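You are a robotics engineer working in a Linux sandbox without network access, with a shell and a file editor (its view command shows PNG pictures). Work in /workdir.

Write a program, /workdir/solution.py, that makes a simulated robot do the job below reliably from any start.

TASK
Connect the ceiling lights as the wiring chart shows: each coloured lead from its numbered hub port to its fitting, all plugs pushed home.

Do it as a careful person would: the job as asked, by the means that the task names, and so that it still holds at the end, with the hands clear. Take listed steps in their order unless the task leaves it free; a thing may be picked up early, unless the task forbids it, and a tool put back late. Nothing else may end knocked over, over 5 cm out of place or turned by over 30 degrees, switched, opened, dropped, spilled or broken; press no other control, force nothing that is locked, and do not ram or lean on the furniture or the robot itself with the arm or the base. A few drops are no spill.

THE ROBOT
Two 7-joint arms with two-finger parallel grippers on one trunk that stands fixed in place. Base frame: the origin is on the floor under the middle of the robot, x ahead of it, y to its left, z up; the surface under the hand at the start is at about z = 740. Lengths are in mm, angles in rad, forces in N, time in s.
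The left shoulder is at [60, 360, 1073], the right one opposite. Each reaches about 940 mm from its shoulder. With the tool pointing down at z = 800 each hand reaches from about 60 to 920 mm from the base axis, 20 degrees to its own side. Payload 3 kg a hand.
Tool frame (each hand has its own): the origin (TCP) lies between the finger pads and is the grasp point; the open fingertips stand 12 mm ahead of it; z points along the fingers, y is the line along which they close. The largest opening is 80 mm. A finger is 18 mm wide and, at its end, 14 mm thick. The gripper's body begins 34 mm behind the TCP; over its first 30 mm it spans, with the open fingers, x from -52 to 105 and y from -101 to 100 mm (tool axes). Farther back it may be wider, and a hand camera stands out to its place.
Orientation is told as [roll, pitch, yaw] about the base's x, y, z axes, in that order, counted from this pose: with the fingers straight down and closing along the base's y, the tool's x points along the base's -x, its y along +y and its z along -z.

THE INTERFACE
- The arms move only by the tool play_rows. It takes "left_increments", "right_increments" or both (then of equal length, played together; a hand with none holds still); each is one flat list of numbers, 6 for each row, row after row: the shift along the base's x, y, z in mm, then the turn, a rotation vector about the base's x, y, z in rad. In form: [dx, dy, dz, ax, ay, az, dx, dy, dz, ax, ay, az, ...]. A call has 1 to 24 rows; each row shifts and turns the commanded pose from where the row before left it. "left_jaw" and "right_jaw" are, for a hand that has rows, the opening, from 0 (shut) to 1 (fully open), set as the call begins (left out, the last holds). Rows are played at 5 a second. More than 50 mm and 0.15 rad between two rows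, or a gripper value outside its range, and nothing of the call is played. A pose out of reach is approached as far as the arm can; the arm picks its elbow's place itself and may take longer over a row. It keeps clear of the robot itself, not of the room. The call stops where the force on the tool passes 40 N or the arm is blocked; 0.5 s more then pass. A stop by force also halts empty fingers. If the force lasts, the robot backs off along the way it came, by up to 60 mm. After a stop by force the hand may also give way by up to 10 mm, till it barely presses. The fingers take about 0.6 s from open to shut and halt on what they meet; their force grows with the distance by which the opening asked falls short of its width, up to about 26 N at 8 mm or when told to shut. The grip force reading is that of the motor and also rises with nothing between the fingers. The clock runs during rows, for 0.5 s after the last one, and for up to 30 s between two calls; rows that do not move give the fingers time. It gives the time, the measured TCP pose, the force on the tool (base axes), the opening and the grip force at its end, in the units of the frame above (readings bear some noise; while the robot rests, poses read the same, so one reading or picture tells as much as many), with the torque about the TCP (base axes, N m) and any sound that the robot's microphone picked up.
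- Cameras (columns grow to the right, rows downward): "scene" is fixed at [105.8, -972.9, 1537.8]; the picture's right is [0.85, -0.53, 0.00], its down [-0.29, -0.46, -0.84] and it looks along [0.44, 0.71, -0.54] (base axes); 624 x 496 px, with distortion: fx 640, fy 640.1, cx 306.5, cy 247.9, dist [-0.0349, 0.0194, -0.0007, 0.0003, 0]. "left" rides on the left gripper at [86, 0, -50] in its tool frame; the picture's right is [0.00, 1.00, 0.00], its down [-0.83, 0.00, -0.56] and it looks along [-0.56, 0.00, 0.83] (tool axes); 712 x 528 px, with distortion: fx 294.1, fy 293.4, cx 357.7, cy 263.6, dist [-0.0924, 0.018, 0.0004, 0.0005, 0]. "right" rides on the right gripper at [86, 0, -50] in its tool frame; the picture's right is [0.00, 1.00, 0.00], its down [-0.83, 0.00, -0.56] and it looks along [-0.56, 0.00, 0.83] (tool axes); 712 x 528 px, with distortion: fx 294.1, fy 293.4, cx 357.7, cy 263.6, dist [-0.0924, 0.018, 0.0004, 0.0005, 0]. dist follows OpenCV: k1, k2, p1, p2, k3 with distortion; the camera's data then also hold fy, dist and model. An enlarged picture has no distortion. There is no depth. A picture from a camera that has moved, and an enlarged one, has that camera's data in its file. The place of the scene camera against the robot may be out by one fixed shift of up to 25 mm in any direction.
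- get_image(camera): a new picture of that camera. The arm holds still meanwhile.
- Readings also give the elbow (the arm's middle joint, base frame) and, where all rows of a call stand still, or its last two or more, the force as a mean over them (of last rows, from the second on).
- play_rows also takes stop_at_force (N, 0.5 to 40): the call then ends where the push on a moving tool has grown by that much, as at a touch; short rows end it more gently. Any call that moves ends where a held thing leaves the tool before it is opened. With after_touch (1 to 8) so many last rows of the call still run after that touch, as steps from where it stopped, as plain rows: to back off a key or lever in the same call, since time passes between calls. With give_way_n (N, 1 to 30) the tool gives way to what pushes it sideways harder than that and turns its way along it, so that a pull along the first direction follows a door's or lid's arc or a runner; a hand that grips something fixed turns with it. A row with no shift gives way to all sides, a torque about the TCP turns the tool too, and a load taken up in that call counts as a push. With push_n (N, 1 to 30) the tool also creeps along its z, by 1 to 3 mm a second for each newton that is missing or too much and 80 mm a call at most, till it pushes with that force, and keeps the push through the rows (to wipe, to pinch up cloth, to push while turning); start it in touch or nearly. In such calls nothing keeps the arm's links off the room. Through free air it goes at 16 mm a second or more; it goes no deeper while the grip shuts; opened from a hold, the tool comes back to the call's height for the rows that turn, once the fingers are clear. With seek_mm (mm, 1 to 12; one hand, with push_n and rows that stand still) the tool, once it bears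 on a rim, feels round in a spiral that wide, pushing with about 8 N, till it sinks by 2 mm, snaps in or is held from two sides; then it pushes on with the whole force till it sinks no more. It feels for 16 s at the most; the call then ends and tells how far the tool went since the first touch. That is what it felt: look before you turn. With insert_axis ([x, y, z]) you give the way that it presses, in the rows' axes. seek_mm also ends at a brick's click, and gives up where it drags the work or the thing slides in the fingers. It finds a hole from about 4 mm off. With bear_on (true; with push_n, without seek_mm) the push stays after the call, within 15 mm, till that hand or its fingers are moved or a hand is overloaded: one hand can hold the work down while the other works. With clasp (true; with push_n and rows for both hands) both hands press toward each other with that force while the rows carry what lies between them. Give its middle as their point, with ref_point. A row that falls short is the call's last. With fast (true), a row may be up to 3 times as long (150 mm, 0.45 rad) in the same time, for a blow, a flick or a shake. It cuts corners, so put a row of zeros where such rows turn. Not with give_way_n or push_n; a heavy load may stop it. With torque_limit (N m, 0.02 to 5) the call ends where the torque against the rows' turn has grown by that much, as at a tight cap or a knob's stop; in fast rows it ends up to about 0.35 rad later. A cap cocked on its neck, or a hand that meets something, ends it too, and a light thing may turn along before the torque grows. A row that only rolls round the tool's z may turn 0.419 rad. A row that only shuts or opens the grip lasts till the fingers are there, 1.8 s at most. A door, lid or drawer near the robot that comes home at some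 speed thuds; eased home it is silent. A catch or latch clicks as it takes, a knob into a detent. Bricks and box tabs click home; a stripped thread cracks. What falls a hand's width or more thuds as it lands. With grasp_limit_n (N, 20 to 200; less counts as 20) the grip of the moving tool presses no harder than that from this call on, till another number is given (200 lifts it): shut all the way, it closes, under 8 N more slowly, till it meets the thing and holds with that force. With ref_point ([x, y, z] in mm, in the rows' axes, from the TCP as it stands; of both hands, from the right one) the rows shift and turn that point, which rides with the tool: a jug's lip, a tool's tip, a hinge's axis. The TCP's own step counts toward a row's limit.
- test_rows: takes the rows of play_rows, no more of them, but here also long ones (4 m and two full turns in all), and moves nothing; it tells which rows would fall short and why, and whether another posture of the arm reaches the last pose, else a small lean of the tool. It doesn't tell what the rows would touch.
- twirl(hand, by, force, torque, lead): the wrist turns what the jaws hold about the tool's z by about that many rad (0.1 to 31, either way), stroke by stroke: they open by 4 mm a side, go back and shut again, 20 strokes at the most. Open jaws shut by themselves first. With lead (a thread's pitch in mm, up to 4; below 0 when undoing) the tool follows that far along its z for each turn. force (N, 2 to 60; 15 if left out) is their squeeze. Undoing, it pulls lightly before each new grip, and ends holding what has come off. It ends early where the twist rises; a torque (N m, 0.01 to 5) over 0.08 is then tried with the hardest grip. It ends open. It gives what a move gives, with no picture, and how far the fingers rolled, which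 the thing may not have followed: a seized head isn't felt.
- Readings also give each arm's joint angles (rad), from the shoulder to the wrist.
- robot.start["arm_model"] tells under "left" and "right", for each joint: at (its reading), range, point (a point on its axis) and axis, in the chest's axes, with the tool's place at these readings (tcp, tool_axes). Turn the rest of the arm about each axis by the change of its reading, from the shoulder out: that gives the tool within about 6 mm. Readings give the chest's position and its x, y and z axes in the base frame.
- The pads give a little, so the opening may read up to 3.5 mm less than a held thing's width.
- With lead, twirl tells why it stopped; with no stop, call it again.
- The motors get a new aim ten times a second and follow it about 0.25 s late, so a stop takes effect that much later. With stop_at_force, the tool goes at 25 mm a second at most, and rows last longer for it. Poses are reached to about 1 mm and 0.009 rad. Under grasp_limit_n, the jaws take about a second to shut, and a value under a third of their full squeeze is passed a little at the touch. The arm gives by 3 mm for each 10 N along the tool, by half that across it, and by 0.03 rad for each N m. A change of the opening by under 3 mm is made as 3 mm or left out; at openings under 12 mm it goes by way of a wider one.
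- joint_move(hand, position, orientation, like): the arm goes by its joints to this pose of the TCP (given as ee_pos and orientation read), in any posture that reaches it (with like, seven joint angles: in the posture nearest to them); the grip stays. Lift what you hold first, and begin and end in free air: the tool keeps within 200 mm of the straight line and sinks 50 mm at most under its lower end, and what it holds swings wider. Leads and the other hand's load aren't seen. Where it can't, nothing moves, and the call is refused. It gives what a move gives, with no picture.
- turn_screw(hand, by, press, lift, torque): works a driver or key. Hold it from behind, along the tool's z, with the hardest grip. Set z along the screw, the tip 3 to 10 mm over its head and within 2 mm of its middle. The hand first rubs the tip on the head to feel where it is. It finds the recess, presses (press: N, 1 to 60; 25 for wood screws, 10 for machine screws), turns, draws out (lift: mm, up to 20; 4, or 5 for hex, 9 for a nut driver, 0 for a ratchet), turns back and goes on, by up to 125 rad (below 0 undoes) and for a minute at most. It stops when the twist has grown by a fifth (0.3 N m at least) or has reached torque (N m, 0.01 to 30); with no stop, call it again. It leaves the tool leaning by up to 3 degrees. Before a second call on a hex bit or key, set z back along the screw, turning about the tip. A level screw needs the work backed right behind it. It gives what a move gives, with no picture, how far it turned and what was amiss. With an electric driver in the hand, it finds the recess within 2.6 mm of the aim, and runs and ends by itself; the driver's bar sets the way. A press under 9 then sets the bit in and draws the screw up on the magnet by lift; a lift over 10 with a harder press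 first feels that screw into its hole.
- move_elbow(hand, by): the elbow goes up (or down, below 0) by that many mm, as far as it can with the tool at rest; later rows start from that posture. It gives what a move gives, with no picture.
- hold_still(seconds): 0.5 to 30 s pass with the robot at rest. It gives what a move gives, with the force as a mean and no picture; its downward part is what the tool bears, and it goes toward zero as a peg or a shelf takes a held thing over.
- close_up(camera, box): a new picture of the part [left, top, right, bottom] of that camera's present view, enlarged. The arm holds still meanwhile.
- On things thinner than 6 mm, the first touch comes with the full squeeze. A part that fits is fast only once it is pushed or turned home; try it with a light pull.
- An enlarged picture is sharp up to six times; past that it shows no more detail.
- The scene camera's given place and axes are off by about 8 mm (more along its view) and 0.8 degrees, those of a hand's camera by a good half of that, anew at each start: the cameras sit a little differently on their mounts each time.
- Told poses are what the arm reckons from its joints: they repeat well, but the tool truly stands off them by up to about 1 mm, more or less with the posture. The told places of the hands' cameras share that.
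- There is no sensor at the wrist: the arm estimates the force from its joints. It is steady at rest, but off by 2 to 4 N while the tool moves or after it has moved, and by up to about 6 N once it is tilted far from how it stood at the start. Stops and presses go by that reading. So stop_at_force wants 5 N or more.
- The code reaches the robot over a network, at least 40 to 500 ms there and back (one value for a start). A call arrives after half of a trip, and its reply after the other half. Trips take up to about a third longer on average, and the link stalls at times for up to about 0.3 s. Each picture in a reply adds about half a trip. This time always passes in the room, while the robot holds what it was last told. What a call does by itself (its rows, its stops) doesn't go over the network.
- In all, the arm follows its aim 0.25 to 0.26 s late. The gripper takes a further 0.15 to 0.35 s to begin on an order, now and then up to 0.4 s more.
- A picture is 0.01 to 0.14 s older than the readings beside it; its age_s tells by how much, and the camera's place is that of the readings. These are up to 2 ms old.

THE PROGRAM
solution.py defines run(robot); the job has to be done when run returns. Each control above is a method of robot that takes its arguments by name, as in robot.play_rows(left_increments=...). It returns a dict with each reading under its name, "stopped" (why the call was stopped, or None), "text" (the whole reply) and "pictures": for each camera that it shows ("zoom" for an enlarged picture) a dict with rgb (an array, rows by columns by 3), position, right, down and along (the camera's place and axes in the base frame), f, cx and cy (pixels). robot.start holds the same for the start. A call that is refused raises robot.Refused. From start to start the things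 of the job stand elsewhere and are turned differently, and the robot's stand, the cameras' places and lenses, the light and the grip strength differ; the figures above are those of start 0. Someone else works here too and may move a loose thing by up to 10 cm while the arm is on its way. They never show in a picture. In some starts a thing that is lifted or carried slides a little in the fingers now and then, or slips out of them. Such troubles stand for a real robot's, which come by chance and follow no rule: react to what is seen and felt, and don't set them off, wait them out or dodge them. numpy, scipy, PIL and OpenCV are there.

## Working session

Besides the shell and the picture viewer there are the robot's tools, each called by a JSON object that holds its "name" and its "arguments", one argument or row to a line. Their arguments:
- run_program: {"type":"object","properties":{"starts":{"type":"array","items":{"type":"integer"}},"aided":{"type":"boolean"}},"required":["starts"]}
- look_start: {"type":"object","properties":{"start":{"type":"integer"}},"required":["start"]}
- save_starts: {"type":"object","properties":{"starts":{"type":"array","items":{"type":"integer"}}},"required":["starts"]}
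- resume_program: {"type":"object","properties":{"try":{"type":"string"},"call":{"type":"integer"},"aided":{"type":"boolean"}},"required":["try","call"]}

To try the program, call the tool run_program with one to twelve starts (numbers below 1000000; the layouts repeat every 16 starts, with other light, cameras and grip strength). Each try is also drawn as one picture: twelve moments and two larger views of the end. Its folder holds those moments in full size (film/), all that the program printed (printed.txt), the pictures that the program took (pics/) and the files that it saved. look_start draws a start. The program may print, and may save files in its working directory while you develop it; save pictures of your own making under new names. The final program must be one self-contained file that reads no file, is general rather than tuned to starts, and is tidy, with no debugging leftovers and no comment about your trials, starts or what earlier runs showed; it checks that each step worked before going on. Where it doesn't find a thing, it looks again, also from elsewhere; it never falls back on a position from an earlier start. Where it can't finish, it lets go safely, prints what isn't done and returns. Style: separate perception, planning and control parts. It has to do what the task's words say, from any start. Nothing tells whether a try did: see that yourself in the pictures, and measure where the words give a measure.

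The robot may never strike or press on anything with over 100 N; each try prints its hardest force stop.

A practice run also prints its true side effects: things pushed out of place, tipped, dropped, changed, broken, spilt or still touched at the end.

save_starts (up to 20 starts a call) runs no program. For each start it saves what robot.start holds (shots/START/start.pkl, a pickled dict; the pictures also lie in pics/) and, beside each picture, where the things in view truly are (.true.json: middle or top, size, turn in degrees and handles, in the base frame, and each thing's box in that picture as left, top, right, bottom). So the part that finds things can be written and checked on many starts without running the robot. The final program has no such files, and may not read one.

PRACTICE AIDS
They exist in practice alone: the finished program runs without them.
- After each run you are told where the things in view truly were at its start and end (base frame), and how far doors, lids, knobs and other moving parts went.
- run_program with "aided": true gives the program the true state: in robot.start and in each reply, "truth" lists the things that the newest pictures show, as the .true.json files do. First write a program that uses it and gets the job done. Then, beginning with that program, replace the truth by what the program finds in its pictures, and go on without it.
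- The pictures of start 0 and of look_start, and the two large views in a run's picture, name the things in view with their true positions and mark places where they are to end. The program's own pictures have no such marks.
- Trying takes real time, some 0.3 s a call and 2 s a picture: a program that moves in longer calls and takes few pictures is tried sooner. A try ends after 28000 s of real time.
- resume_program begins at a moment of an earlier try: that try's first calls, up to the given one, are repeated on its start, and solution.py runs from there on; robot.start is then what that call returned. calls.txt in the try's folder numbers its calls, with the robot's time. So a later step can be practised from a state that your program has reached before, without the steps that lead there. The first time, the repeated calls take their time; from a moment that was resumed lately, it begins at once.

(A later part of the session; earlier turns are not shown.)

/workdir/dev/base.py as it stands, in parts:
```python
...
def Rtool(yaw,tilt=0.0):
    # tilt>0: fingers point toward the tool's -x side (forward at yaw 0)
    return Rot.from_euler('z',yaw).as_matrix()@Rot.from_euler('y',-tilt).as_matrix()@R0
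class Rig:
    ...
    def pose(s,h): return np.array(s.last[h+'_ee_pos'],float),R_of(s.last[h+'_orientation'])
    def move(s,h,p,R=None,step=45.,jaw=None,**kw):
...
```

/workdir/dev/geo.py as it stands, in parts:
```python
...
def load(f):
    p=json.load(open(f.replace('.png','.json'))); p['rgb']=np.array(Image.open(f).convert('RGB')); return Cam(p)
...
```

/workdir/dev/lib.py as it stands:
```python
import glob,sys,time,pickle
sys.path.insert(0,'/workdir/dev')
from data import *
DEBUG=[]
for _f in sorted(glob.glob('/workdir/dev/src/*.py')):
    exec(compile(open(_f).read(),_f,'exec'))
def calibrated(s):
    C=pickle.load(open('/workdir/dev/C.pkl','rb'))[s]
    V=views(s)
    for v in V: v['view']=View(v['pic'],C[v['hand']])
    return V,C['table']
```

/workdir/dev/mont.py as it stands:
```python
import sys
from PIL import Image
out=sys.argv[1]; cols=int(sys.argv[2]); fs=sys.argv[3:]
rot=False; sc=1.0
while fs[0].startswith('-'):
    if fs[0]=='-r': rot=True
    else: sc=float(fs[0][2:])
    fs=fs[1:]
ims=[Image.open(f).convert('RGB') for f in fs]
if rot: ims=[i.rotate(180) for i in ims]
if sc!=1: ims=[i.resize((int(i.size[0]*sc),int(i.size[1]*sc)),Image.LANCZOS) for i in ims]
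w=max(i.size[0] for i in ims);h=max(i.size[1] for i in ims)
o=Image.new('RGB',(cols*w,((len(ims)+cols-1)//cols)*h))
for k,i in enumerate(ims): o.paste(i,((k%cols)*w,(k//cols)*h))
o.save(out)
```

View /workdir/v/m.png

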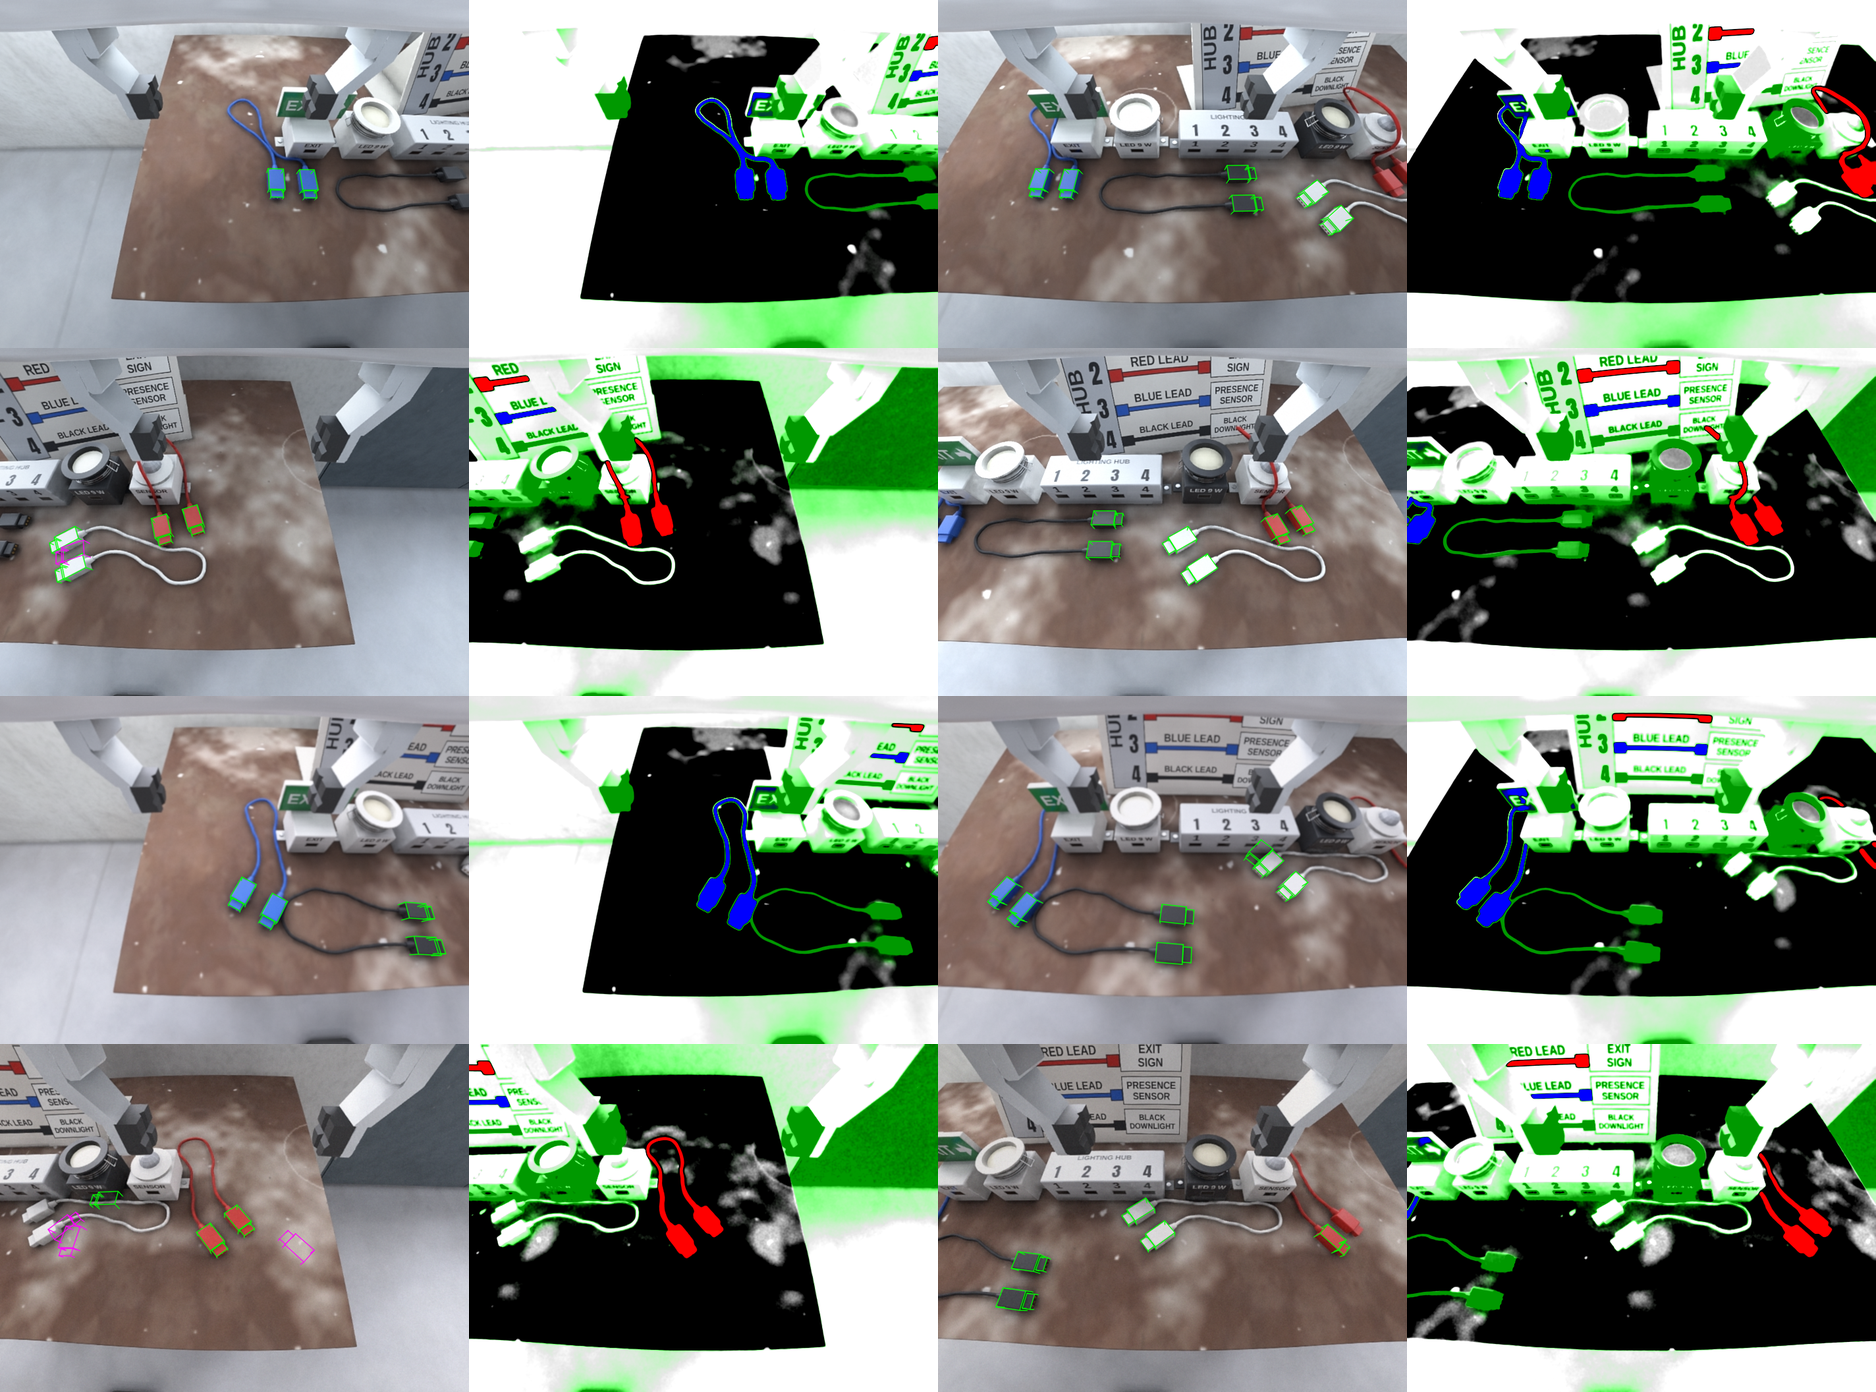

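```bash
cd /workdir/dev; python3 t_plug.py 0 1 2 3 4 5 6 7 8 9 10 11 12 13 14 15 > /tmp/o.txt; python3 - <<'E'
import numpy as np
E=np.load('E.npy')
for c in range(4):
    e=E[E[:,0]==c]; ok=(e[:,2]<6)&(abs(e[:,3])<10)
    print(c,ok.sum(),'good score',np.percentile(e[ok,1],[0,5,50]).round(2),'err',np.percentile(e[ok,2],[50,95,100]).round(1),np.percentile(abs(e[ok,3]),[50,95,100]).round(1),'bad',e[~ok][np.argsort(-e[~ok,1])[:5],1:].round(2).tolist())
E
```

```text
0 82 good score [0.82 0.84 0.93] err [1.3 2.6 3.8] [0.6 1.8 2.1] bad [[0.76, 7.17, -3.72], [0.56, 20.58, -20.76], [0.55, 58.02, -176.44], [0.53, 53.19, 179.2], [0.48, 126.49, -167.03]]
1 49 good score [0.75 0.89 0.93] err [1.3 2.4 3.9] [0.5 1.8 8.9] bad [[0.63, 5.46, -151.93], [0.63, 3.94, 25.32], [0.56, 8.93, 45.89], [0.54, 13.69, 13.28]]
2 61 good score [0.91 0.93 0.95] err [1.1 3.3 3.5] [0.5 1.  1.5] bad [[0.64, 8.88, -24.28]]
3 76 good score [0.74 0.78 0.87] err [1.3 2.8 5.3] [0.7 2.  4. ] bad [[0.82, 12.2, -176.76], [0.66, 10.8, 1.44], [0.64, 455.72, 34.07], [0.6, 195.15, -131.8], [0.59, 328.0, 2.03]]
```

```bash
cd /workdir; ls runs/004_start0/pics runs/003_start0/pics | grep png | tr '\n' ' '; sed -n '/^def run/,$p' runs/006_start0/solution.py; sed -n '/^def run/,$p' runs/004_start0/solution.py
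```

```text
000_left.png 000_right.png 000_scene.png 003_zoom.png 006_zoom.png 007_zoom.png 008_right.png 012_right.png 014_right.png 016_right.png 018_scene.png 019_right.png 021_scene.png 023_scene.png 025_scene.png 026_right.png 028_right.png 032_zoom.png 034_zoom.png 037_zoom.png 038_scene.png 040_scene.png 044_right.png 045_scene.png 046_zoom.png def run(robot):
    g=Rig(robot)
    def plugs(tag,name='red'):
        r=robot.get_image(camera='scene')
        T=[t for t in r['truth'] if t['name']==name+' plug']
        print(tag,g.last['time'],g.last['right_ee_pos'],g.last['right_force'],g.last['right_opening'],g.last['stopped'],[(t['centre'],t['yaw'],t['tilt']) for t in T],[(t.get('corners')) for t in r['truth'] if t['name']==name+' lead'])
        return T
    def slide(c,yaw,d,dyaw=0,F=6):
        g.move('right',[c[0],c[1],800],Rtool(yaw,0),jaw=0.0)
        g.move('right',[c[0],c[1],775],Rtool(yaw,0),step=15)
        g.last=robot.play_rows(right_increments=[0,0,-1.5,0,0,0]*8,stop_at_force=5); plugs('touch')
        n=8
        g.last=robot.play_rows(right_increments=[0.]*12+[d[0]/n,d[1]/n,0,0,0,dyaw/n]*n,push_n=F); plugs('slid')
        p,R=g.pose('right'); g.move('right',p+[0,0,40]); return plugs('up')
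    g.move('left',[500,420,1050])
    phi=np.radians(77+90); n=np.array([np.cos(phi),np.sin(phi),0]); s=np.array([-n[1],n[0],0])
    c=np.array([647,-392,749.])
    g.move('right',[600,-400,900],Rtool(phi/2,0),jaw=0.0)
    T=slide(c-n*6.5,phi-np.pi/2,s*25)
    m=np.mean([t['centre'] for t in T],0)
    tilt=0.0
    gp=m-n*6.5+[0,0,5]
    g.move('right',gp+[0,0,60],Rtool(phi,tilt),jaw=1.0)
    g.move('right',gp,Rtool(phi,tilt),step=15)
    g.last=robot.play_rows(right_increments=[0.]*6,right_jaw=0.0); plugs('grip')
    robot.get_image(camera='right')
    g.move('right',gp+[0,0,130],step=25); plugs('lift')
    robot.get_image(camera='right')
    g.move('right',[660,-430,884],Rtool(phi/2,tilt),step=25); plugs('rot')
    g.move('right',[660,-430,884],Rtool(0,tilt),step=25); plugs('rot')
    g.move('right',[660,-430,755],Rtool(0,tilt),step=20); plugs('down')
    g.last=robot.play_rows(right_increments=[0.]*12,right_jaw=0.85)
    g.move('right',[660,-430,820],step=25); T=plugs('free')
    c=np.array(max(T,key=lambda t:t['centre'][1])['centre'])
    T=slide(c-[6.5,0,0],np.pi/2,[0,35],0.0,F=4)
    c=np.array(max(T,key=lambda t:t['centre'][1])['centre'])
    T=slide(c-[6.5,0,0],np.pi/2,[20,30],-0.4,F=4)
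def run(robot):
    r=robot.hold_still(seconds=0.5)
    robot.start.update(r)
    g=Rig(robot)
    def show(tag,r):
        extra={k:v for k,v in r.items() if not k.startswith(('left','chest')) and k not in('text','truth','pictures','right_joint angles','right_elbow','right_ee_pos','right_force','right_orientation','right_opening','right_gripper_force','right_wrist_torque','time',"right joints allow a turn about the tool's z of") and v is not None}
        print(tag,r['time'],r['right_ee_pos'],r['right_orientation'],r['right_force'],r['right_wrist_torque'],r['right_opening'],extra)
    show('s',r)
    g.move('right',[725,-24,771],Rtool(0,0.25),step=10); show('a',g.last)
    robot.close_up(camera='right',box=[256,310,456,470])
    for i in range(3):
        g.last=robot.play_rows(right_increments=[2.,0,0,0,0,0]*10,stop_at_force=6); show('t',g.last)
        if g.last['stopped']: break
    robot.close_up(camera='right',box=[256,310,456,470])
    g.last=robot.play_rows(right_increments=[0.,0,0,0,0,0]*10,push_n=20,seek_mm=5,insert_axis=[1,0,0]); show('seek',g.last)
    print(g.last['text'])
    robot.close_up(camera='right',box=[256,310,456,470])
    r=robot.get_image(camera='scene'); print([t for t in r['truth'] if t['name']=='white plug'])
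    g.last=robot.play_rows(right_increments=[1.,0,0,0,0,0]*8,stop_at_force=30); show('t',g.last)
    r=robot.get_image(camera='scene'); print([t for t in r['truth'] if t['name']=='white plug'])
    g.last=robot.play_rows(right_increments=[0.,0,0,0,0,0]*4,right_jaw=0.45); show('o',g.last)
    p,R=g.pose('right')
    g.move('right',p+[-5,0,40],step=15)
    g.move('right',[760,-24,900],Rtool(0,0.1))
    robot.get_image(camera='right')
    r=robot.get_image(camera='scene'); print([t for t in r['truth'] if t['name']=='white plug'])
    sc=Cam(r['pictures']['scene']);u,v=sc.proj([760,-24,767]); robot.close_up(camera='scene',box=[u-52,v-41,u+52,v+41])
```

```bash
cd /workdir; python3 dev/mont.py v/m.png 3 -r -s0.8 runs/003_start0/pics/{016_right,019_right,026_right,028_right}.png runs/004_start0/pics/{032_zoom,037_zoom}.png; ls runs/006_start0/pics | grep png | tr '\n' ' '; cat runs/006_start0/printed.txt | cut -c1-260
```

```text
000_left.png 000_right.png 000_scene.png 007_scene.png 009_scene.png 011_scene.png 016_scene.png 017_right.png 019_scene.png 020_right.png 022_scene.png 024_scene.png 026_scene.png 029_scene.png 034_scene.png 036_scene.png 038_scene.png 042_scene.png 044_scene.png 046_scene.png touch 8.4 [654.1, -394.1, 769.9] [1.4, -2.6, 3.0] 0.0 stopped in row 6 (right hand): the force on the tool changed by as much as was asked; the commanded pose now lies on the row's line, as far along as the tool got [([647.0, -393.0, 749.0], 77.0, 90), ([634.0
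slid 11.2 [648.3, -418.3, 769.8] [1.7, 0.8, 7.2] 0.0 None [([641.0, -417.0, 749.0], 78.0, 90), ([634.0, -449.0, 749.0], 77.0, 90)] [[[677.0, -425.0, 749.0], [670.0, -457.0, 749.0], [870.0, -494.0, 743.0], [883.0, -447.0, 743.0]]]
up 12.2 [647.8, -417.8, 808.8] [-0.2, 0.3, -0.2] 0.0 None [([640.0, -418.0, 749.0], 82.0, 90), ([634.0, -449.0, 749.0], 77.0, 90)] [[[676.0, -423.0, 749.0], [670.0, -457.0, 749.0], [869.0, -494.0, 743.0], [883.0, -447.0, 743.0]]]
grip 22.4 [642.5, -435.1, 755.0] [1.0, -0.4, 1.3] 55.2 None [([638.0, -420.0, 749.0], 77.0, 90), ([635.0, -448.0, 749.0], 77.0, 90)] [[[674.0, -428.0, 749.0], [670.0, -456.0, 749.0], [874.0, -490.0, 743.0], [881.0, -447.0, 743.0]]]
lift 24.4 [643.0, -434.8, 883.4] [0.2, -0.8, 0.2] 55.2 None [([639.0, -420.0, 878.0], 77.0, 90), ([635.0, -447.0, 878.0], 77.0, 90)] [[[674.0, -428.0, 878.0], [670.0, -456.0, 878.0], [841.0, -501.0, 784.0], [849.0, -449.0, 784.0]]]
rot 27.6 [659.7, -430.4, 884.9] [-1.5, -1.0, 0.6] 55.2 None [([675.0, -425.0, 879.0], -7.0, 90), ([647.0, -424.0, 879.0], -7.0, 90)] [[[670.0, -461.0, 879.0], [643.0, -460.0, 879.0], [620.0, -638.0, 789.0], [673.0, -640.0, 790.0]]]
rot 30.5 [660.0, -430.0, 883.6] [-0.9, -1.5, 0.4] 55.2 None [([668.0, -444.0, 877.0], -90.0, 90), ([665.0, -416.0, 878.0], -90.0, 90)] [[[629.0, -417.0, 877.0], [450.0, -417.0, 788.0], [455.0, -469.0, 789.0], [632.0, -444.0, 877.0]]]
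down 32.6 [659.5, -429.4, 755.1] [0.7, -0.7, 4.4] 55.2 None [([668.0, -444.0, 749.0], -90.0, 90), ([665.0, -416.0, 749.0], -90.0, 90)] [[[628.0, -416.0, 749.0], [427.0, -415.0, 726.0], [425.0, -464.0, 726.0], [631.0, -444.0, 749.0]]]
free 35.1 [660.1, -430.5, 819.8] [-0.5, -1.3, 1.0] 68.2 None [([668.0, -445.0, 749.0], -89.0, 90), ([665.0, -416.0, 749.0], -91.0, 90)] [[[628.0, -415.0, 749.0], [427.0, -415.0, 726.0], [425.0, -463.0, 725.0], [631.0, -445.0, 749.0]]]
touch 41.3 [659.0, -415.4, 769.9] [-2.4, -1.7, 1.8] 0.0 stopped in row 7 (right hand): the force on the tool changed by as much as was asked; the commanded pose now lies on the row's line, as far along as the tool got [([668.0, -445.0, 749.0], -89.0, 90), ([66
slid 44.0 [658.0, -381.2, 770.0] [-0.6, -2.4, 4.8] 0.0 None [([668.0, -445.0, 749.0], -88.0, 90), ([665.0, -381.0, 749.0], -84.0, 90)] [[[629.0, -385.0, 749.0], [428.0, -413.0, 726.0], [425.0, -461.0, 725.0], [631.0, -446.0, 749.0]]]
up 45.0 [657.7, -380.2, 808.2] [-0.8, 0.0, 0.6] 0.0 None [([668.0, -445.0, 749.0], -88.0, 90), ([665.0, -381.0, 749.0], -82.0, 90)] [[[629.0, -386.0, 749.0], [428.0, -411.0, 726.0], [425.0, -460.0, 725.0], [632.0, -446.0, 749.0]]]
touch 48.9 [659.1, -381.0, 769.9] [-1.3, -2.2, 1.6] 0.0 stopped in row 7 (right hand): the force on the tool changed by as much as was asked; the commanded pose now lies on the row's line, as far along as the tool got [([668.0, -445.0, 749.0], -88.0, 90), ([66
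slid 51.7 [678.5, -350.9, 769.9] [-1.8, -2.2, 5.5] 0.0 None [([669.0, -445.0, 749.0], -85.0, 90), ([679.0, -356.0, 749.0], -88.0, 90)] [[[643.0, -357.0, 749.0], [436.0, -390.0, 729.0], [439.0, -445.0, 730.0], [632.0, -448.0, 749.0]]]
up 52.7 [678.0, -350.3, 809.3] [0.0, -1.6, 1.5] 0.0 None [([669.0, -445.0, 749.0], -85.0, 90), ([679.0, -356.0, 749.0], -83.0, 90)] [[[642.0, -360.0, 749.0], [436.0, -389.0, 729.0], [433.0, -438.0, 729.0], [632.0, -448.0, 749.0]]]Traceback (most recent call last):
  File "/workdir/dev/mont.py", line 9, in <module>
    ims=[Image.open(f).convert('RGB') for f in fs]
         ~~~~~~~~~~^^^
    fp = builtins.open(filename, "rb")
FileNotFoundError: [Errno 2] No such file or directory: 'runs/003_start0/pics/028_right.png'
```

View /workdir/v/m.png

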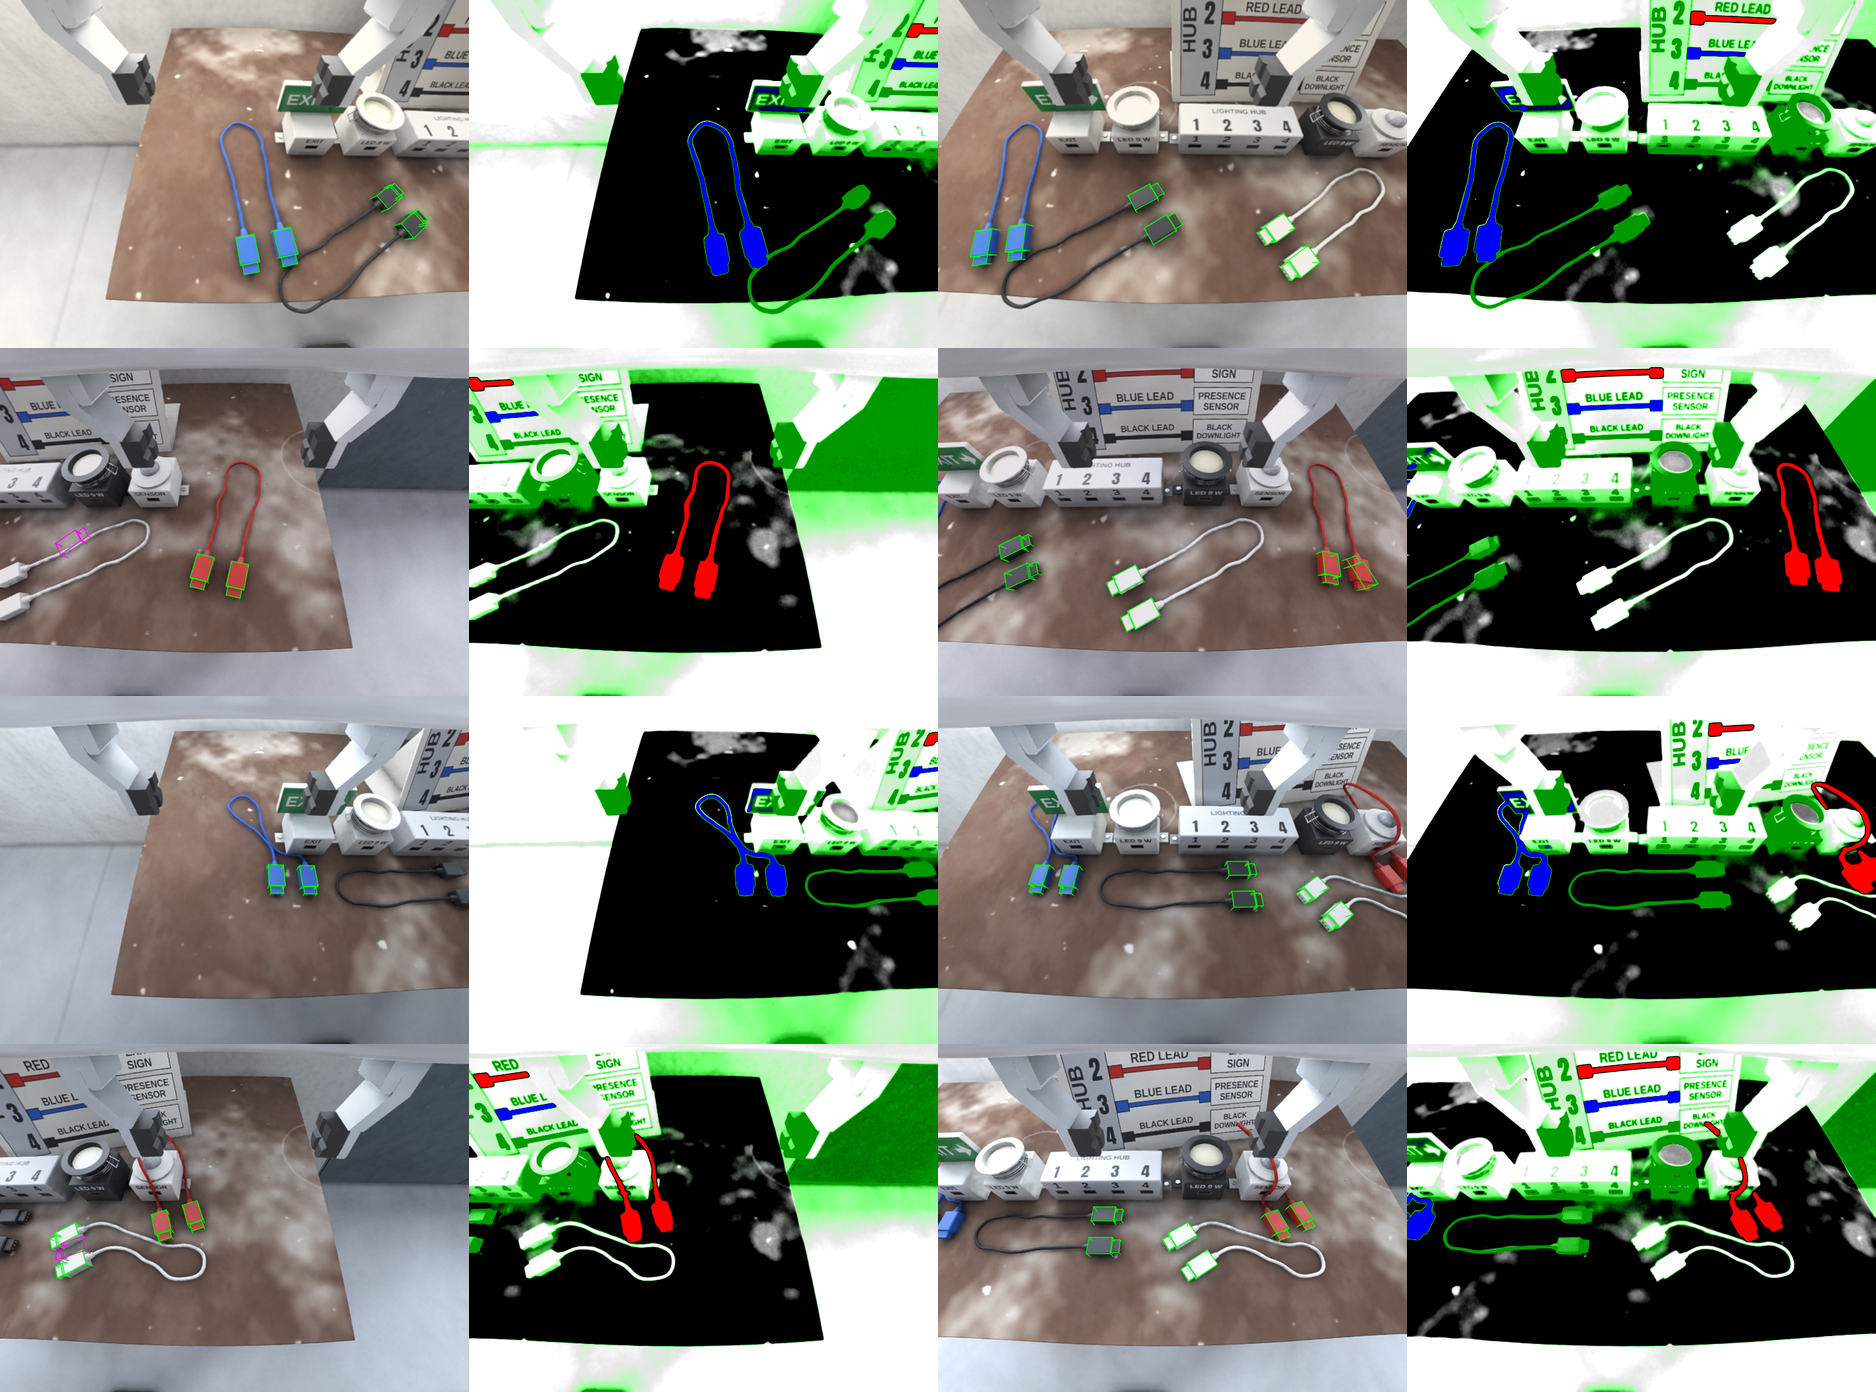

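```bash
cd /workdir; python3 dev/mont.py v/m.png 3 -r -s0.8 runs/003_start0/pics/{016_right,019_right,026_right}.png runs/004_start0/pics/{032_zoom,037_zoom}.png runs/006_start0/pics/020_right.png
```

```text
(no output)
```

View /workdir/v/m.png

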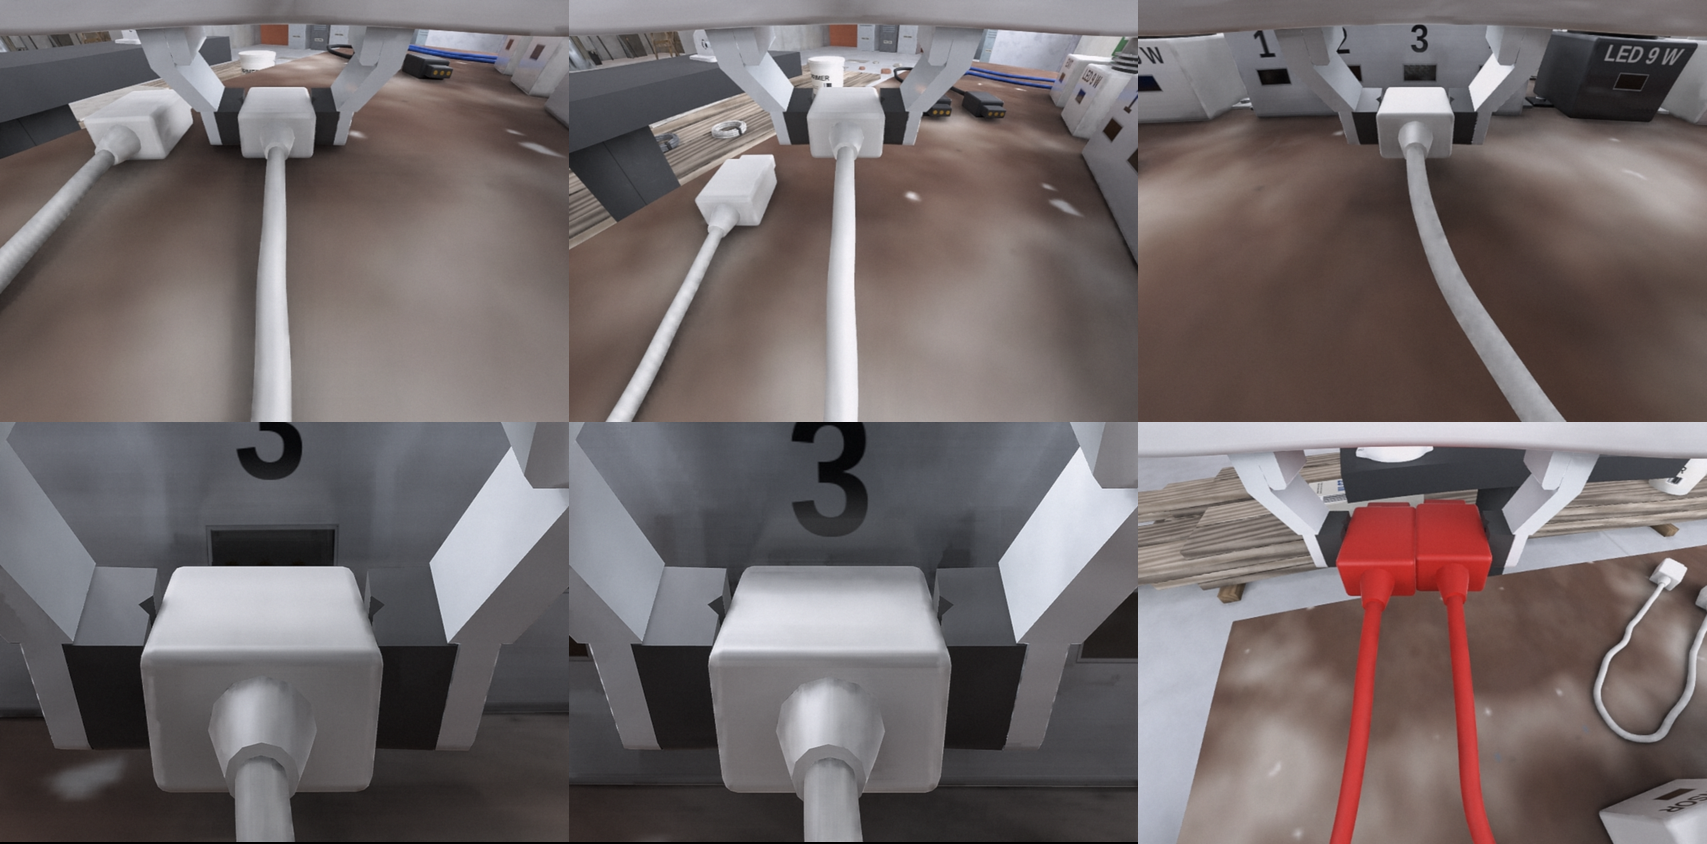

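```bash
cd /workdir; python3 - <<'E'
import pickle
s=pickle.load(open('shots/0/start.pkl','rb'))
for h in('left','right'):
    m=s['arm_model'][h]
    print(h,m if not isinstance(m,dict) else {k:v for k,v in m.items()})
print([k for k in s], s["left joints allow a turn about the tool's z of"] if "left joints allow a turn about the tool's z of" in s else '')
for i in range(16):
    s=pickle.load(open(f'shots/{i}/start.pkl','rb')); print(s['chest position'],s['left_ee_pos'],s['left_orientation'],s['right_ee_pos'],s['left_opening'])
E
cat dev/base.py > solution.py; cat >> solution.py <<'E'
def run(robot):
    g=Rig(robot)
    g.move('right',[450,-520,1050],Rtool(0,0))
    g.move('left',[600,300,900],Rtool(0,0))
    p0,_=g.pose('left'); first=True
    def test(p,yaw,tilt):
        nonlocal first
        rows=[]; a=np.r_[p0,0,0]
        for b in (np.r_[p[:2],900,yaw/2,0],np.r_[p[:2],900,yaw,tilt],np.r_[p,yaw,tilt]):
            rows+=list(b[:3]-a[:3])+list(Rot.from_matrix(Rtool(*b[3:])@Rtool(*a[3:]).T).as_rotvec()); a=b
        r=robot.test_rows(left_increments=[float(v) for v in rows])
        bad=r.get('left hand would fall short')
        if bad and first: print(r); first=False
        return not bad
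    def edge(f,a,b,n=6):
        for _ in range(n):
            m=(a+b)/2
            if f(m): a=m
            else: b=m
        return round(a,2)
    for p in ([600,450,755],[720,400,755],[600,100,755],[700,0,755],[640,-130,755]):
        print(p,round(np.arctan2(p[1]-360,p[0]-60),2),edge(lambda y:test(np.array(p),y,0),0,3.2),edge(lambda y:test(np.array(p),y,0),-2,-5.2))
    for x,z,t in ((600,755,0),(645,755,0),(645,755,.3),(645,755,-.2),(645,955,0),(746,780,.3),(745,770,.5)):
        y=edge(lambda y:test(np.array([x,y,z]),0,t),50,-400); print(x,z,t,y,round(np.hypot(x-60,y-360)))
E
```

```text
left {'at': [0.08674, 0.05114, 0.08203, 2.12232, -0.00524, 0.96831, 0.17139], 'range': [[-2.86234, 2.86234], [-1.72788, 1.72788], [-2.86234, 2.86234], [0.10472, 3.03687], [-2.86234, 2.86234], [-0.57596, 3.12414], [-3.64774, 2.07694]], 'point': [[60.0, 360.0, 0.0], [60.0, 360.0, 0.0], [76.1, 358.6, 315.6], [157.3, 344.8, 311.4], [515.2, 283.2, 161.8], [515.2, 283.2, 161.8], [601.9, 268.2, 54.8]], 'axis': [[0.0, 0.0, -1.0], [0.0866, 0.9962, 0.0], [-0.0509, 0.0044, -0.9987], [0.1678, 0.9858, -0.0042], [-0.8119, 0.1406, 0.5666], [0.1708, 0.9853, 0.0002], [-0.0002, -0.0002, 1.0]], 'slides': [False, False, False, False, False, False, False], 'tcp': [601.9, 268.2, -45.2], 'tool_axes': [[-1.0, 0.0002, -0.0002], [0.0002, 1.0, 0.0002], [0.0002, 0.0002, -1.0]]}
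right {'at': [0.13614, 0.02164, 0.08116, 2.22791, -0.00332, 0.89291, 0.21799], 'range': [[-2.86234, 2.86234], [-1.72788, 1.72788], [-2.86234, 2.86234], [0.10472, 3.03687], [-2.86234, 2.86234], [-0.57596, 3.12414], [-3.64774, 2.07694]], 'point': [[60.0, -360.0, 0.0], [60.0, -360.0, 0.0], [66.8, -359.1, 315.9], [147.3, -341.3, 314.2], [489.7, -265.4, 137.3], [489.7, -265.4, 137.3], [575.5, -246.4, 30.3]], 'axis': [[0.0, 0.0, 1.0], [-0.1357, 0.9908, 0.0], [0.0214, 0.0029, 0.9998], [-0.2155, 0.9765, 0.0017], [0.7599, 0.1688, -0.6277], [-0.2175, 0.9761, -0.0009], [-0.0005, -0.001, -1.0]], 'slides': [False, False, False, False, False, False, False], 'tcp': [575.5, -246.5, -69.7], 'tool_axes': [[-1.0, -0.0013, 0.0005], [-0.0013, 1.0, -0.001], [-0.0005, -0.001, -1.0]]}
['stopped', 'text', 'time', 'left_ee_pos', 'left_orientation', 'left_force', 'left_wrist_torque', 'left_opening', 'left_gripper_force', 'left_joint angles', 'left_elbow', 'right_ee_pos', 'right_orientation', 'right_force', 'right_wrist_torque', 'right_opening', 'right_gripper_force', 'right_joint angles', 'right_elbow', 'chest position', 'chest axes', 'pictures', 'arm_model'] 
[0.1, -0.0, 1073.0] [601.9, 268.1, 1027.7] [0.0, 0.0, 0.0] [575.5, -246.4, 1003.2] 80.0
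[-0.0, -0.0, 1073.0] [596.0, 323.4, 1021.1] [0.0, 0.0, -0.001] [481.8, -231.1, 1037.7] 80.1
[-0.1, 0.0, 1073.0] [468.0, 209.1, 1092.8] [-0.002, 0.0, 0.002] [570.8, -302.8, 1082.7] 80.0
[-0.0, -0.1, 1073.0] [492.1, 168.1, 1056.1] [0.0, 0.0, 0.0] [507.3, -168.1, 1028.8] 80.1
[0.1, 0.2, 1073.0] [657.0, 233.5, 1101.0] [0.0, 0.0, 0.0] [579.8, -226.9, 1090.0] 79.9
[0.1, 0.2, 1072.9] [480.2, 251.3, 1084.6] [0.002, 0.0, 0.0] [593.8, -296.7, 1027.2] 79.9
[0.1, 0.0, 1072.8] [629.0, 178.7, 1014.7] [0.0, 0.0, 0.0] [578.7, -229.9, 1043.3] 80.0
[0.2, 0.0, 1072.8] [478.1, 229.9, 1067.1] [0.0, 0.0, 0.0] [623.1, -243.6, 1024.9] 79.9
[0.0, 0.2, 1073.0] [562.1, 227.3, 1098.3] [0.0, 0.0, 0.0] [587.1, -236.0, 1042.0] 80.0
[-0.0, 0.1, 1072.9] [609.6, 319.2, 1050.7] [0.0, -0.002, 0.002] [624.6, -197.2, 1013.9] 79.9
[-0.0, 0.0, 1072.9] [502.0, 273.3, 1069.1] [0.0, 0.0, 0.0] [544.9, -214.6, 1097.8] 80.0
[0.0, -0.1, 1072.8] [658.2, 165.5, 1100.3] [0.0, 0.0, 0.0] [512.0, -227.3, 1013.9] 80.1
[-0.1, 0.2, 1072.8] [528.0, 133.6, 1018.7] [0.0, 0.002, 0.0] [488.1, -236.5, 1108.3] 79.9
[-0.1, -0.1, 1073.0] [613.3, 167.7, 1052.3] [0.0, 0.0, 0.0] [456.8, -253.6, 1046.5] 79.9
[0.0, 0.0, 1073.0] [634.1, 206.6, 1098.2] [0.0, 0.0, 0.0] [560.9, -236.9, 1094.9] 79.9
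[0.1, 0.0, 1073.0] [549.0, 179.5, 1071.8] [0.0, 0.0, -0.002] [533.7, -248.6, 1074.3] 80.0
```

{"name": "run_program", "arguments": {
  "starts": [0],
  "aided": true
}}

```text
start 0: the program ran to its end; ended at 12 s after 104 calls; force stops 0; side effects: none; picture: runs/010_start0/film.png
truly, at the start (base frame, mm): white lead middle [679.0, -192.0, 744.0]; white plug middle [631.0, -46.0, 749.0], turned 29.0 degrees; white plug middle [580.0, -74.0, 749.0], turned 29.0 degrees; red lead middle [788.0, -453.0, 744.0]; red plug middle [647.0, -392.0, 749.0], turned 77.0 degrees; red plug middle [634.0, -449.0, 749.0], turned 77.0 degrees; blue lead middle [750.0, 412.0, 744.0]; blue plug middle [597.0, 415.0, 749.0], turned 100.0 degrees; blue plug middle [607.0, 358.0, 750.0], turned 100.0 degrees; black lead middle [586.0, 275.0, 744.0]; black plug middle [637.0, 130.0, 749.0], turned -149.0 degrees; black plug middle [687.0, 159.0, 749.0], turned -149.0 degrees
truly, at the end (base frame, mm): white lead middle [679.0, -192.0, 744.0]; white plug middle [631.0, -46.0, 749.0], turned 29.0 degrees; white plug middle [580.0, -74.0, 749.0], turned 29.0 degrees; red lead middle [788.0, -453.0, 744.0]; red plug middle [647.0, -392.0, 749.0], turned 77.0 degrees; red plug middle [634.0, -449.0, 749.0], turned 77.0 degrees; blue lead middle [750.0, 412.0, 744.0]; blue plug middle [597.0, 415.0, 749.0], turned 100.0 degrees; blue plug middle [607.0, 358.0, 750.0], turned 100.0 degrees; black lead middle [586.0, 275.0, 744.0]; black plug middle [637.0, 130.0, 749.0], turned -149.0 degrees; black plug middle [687.0, 159.0, 749.0], turned -149.0 degrees
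(row 2: joint 2, 7 at its end (1 is at the shoulder); short by 1.0 mm and 0.052 rad; another posture of the arm reaches the last pose)', 'left hand would fall short': 'row 2, 3 (row 2: joint 2, 7 at its end (1 is at the shoulder); short by 1.0 mm and 0.052 rad; another posture of the arm reaches the last pose)', 'truth': [{'name': 'white lead', 'centre': [679.0, -192.0, 744.0], 'corners': [[649.0, -78.0, 749.0], [598.0, -106.0, 749.0], [701.0, -285.0, 743.0], [743.0, -267.0, 743.0]], 'top_z': 749.0}, {'name': 'white plug', 'centre': [631.0, -46.0, 749.0], 'size': [28.0, 18.0, 53.0], 'yaw': 29.0, 'tilt': 90, 'foot_top_z': [740.0, 758.0]}, {'name': 'white plug', 'centre': [580.0, -74.0, 749.0], 'size': [28.0, 18.0, 53.0], 'yaw': 29.0, 'tilt': 90, 'foot_top_z': [740.0, 758.0]}, {'name': 'red lead', 'centre': [788.0, -453.0, 744.0], 'corners': [[682.0, -400.0, 749.0], [670.0, -457.0, 749.0], [870.0, -494.0, 743.0], [885.0, -448.0, 743.0]], 'top_z': 749.0}, {'name': 'red plug', 'centre': [647.0, -392.0, 749.0], 'size': [28.0, 18.0, 53.0], 'yaw': 77.0, 'tilt': 90, 'foot_top_z': [740.0, 758.0]}, {'name': 'red plug', 'centre': [634.0, -449.0, 749.0], 'size': [28.0, 18.0, 53.0], 'yaw': 77.0, 'tilt': 90, 'foot_top_z': [740.0, 758.0]}, {'name': 'blue lead', 'centre': [750.0, 412.0, 744.0], 'corners': [[835.0, 449.0, 743.0], [633.0, 422.0, 749.0], [643.0, 364.0, 749.0], [840.0, 406.0, 743.0]], 'top_z': 749.0}, {'name': 'blue plug', 'centre': [597.0, 415.0, 749.0], 'size': [28.0, 18.0, 53.0], 'yaw': 100.0, 'tilt': 90, 'foot_top_z': [740.0, 758.0]}, {'name': 'blue plug', 'centre': [607.0, 358.0, 750.0], 'size': [28.0, 18.0, 53.0], 'yaw': 100.0, 'tilt': 91, 'foot_top_z': [740.0, 759.0]}, {'name': 'black lead', 'centre': [586.0, 275.0, 744.0], 'corners': [[554.0, 369.0, 743.0], [520.0,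 347.0, 743.0], [619.0, 161.0, 749.0], [669.0, 191.0, 749.0]], 'top_z': 749.0}, {'name': 'black plug', 'centre': [637.0, 130.0, 749.0], 'size': [28.0, 18.0, 53.0], 'yaw': -149.0, 'tilt': 90, 'foot_top_z': [740.0, 758.0]}, {'name': 'black plug', 'centre': [687.0, 159.0, 749.0], 'size': [28.0, 18.0, 53.0], 'yaw': -149.0, 'tilt': 90, 'foot_top_z': [740.0, 758.0]}], 'pictures': {}}
[600, 450, 755] 0.17 3.05 -4.25
[720, 400, 755] 0.06 2.75 -4.2
[600, 100, 755] -0.45 2.35 -4.8
[700, 0, 755] -0.51 2.05 -4.65
[640, -130, 755] -0.7 1.8 -4.75
600 755 0 -231.25 801
645 755 0 -182.03 798
645 755 0.3 -196.09 807
645 755 -0.2 -139.84 769
645 955 0 -189.06 802
746 780 0.3 -69.53 809
745 770 0.5 -69.53 809
```

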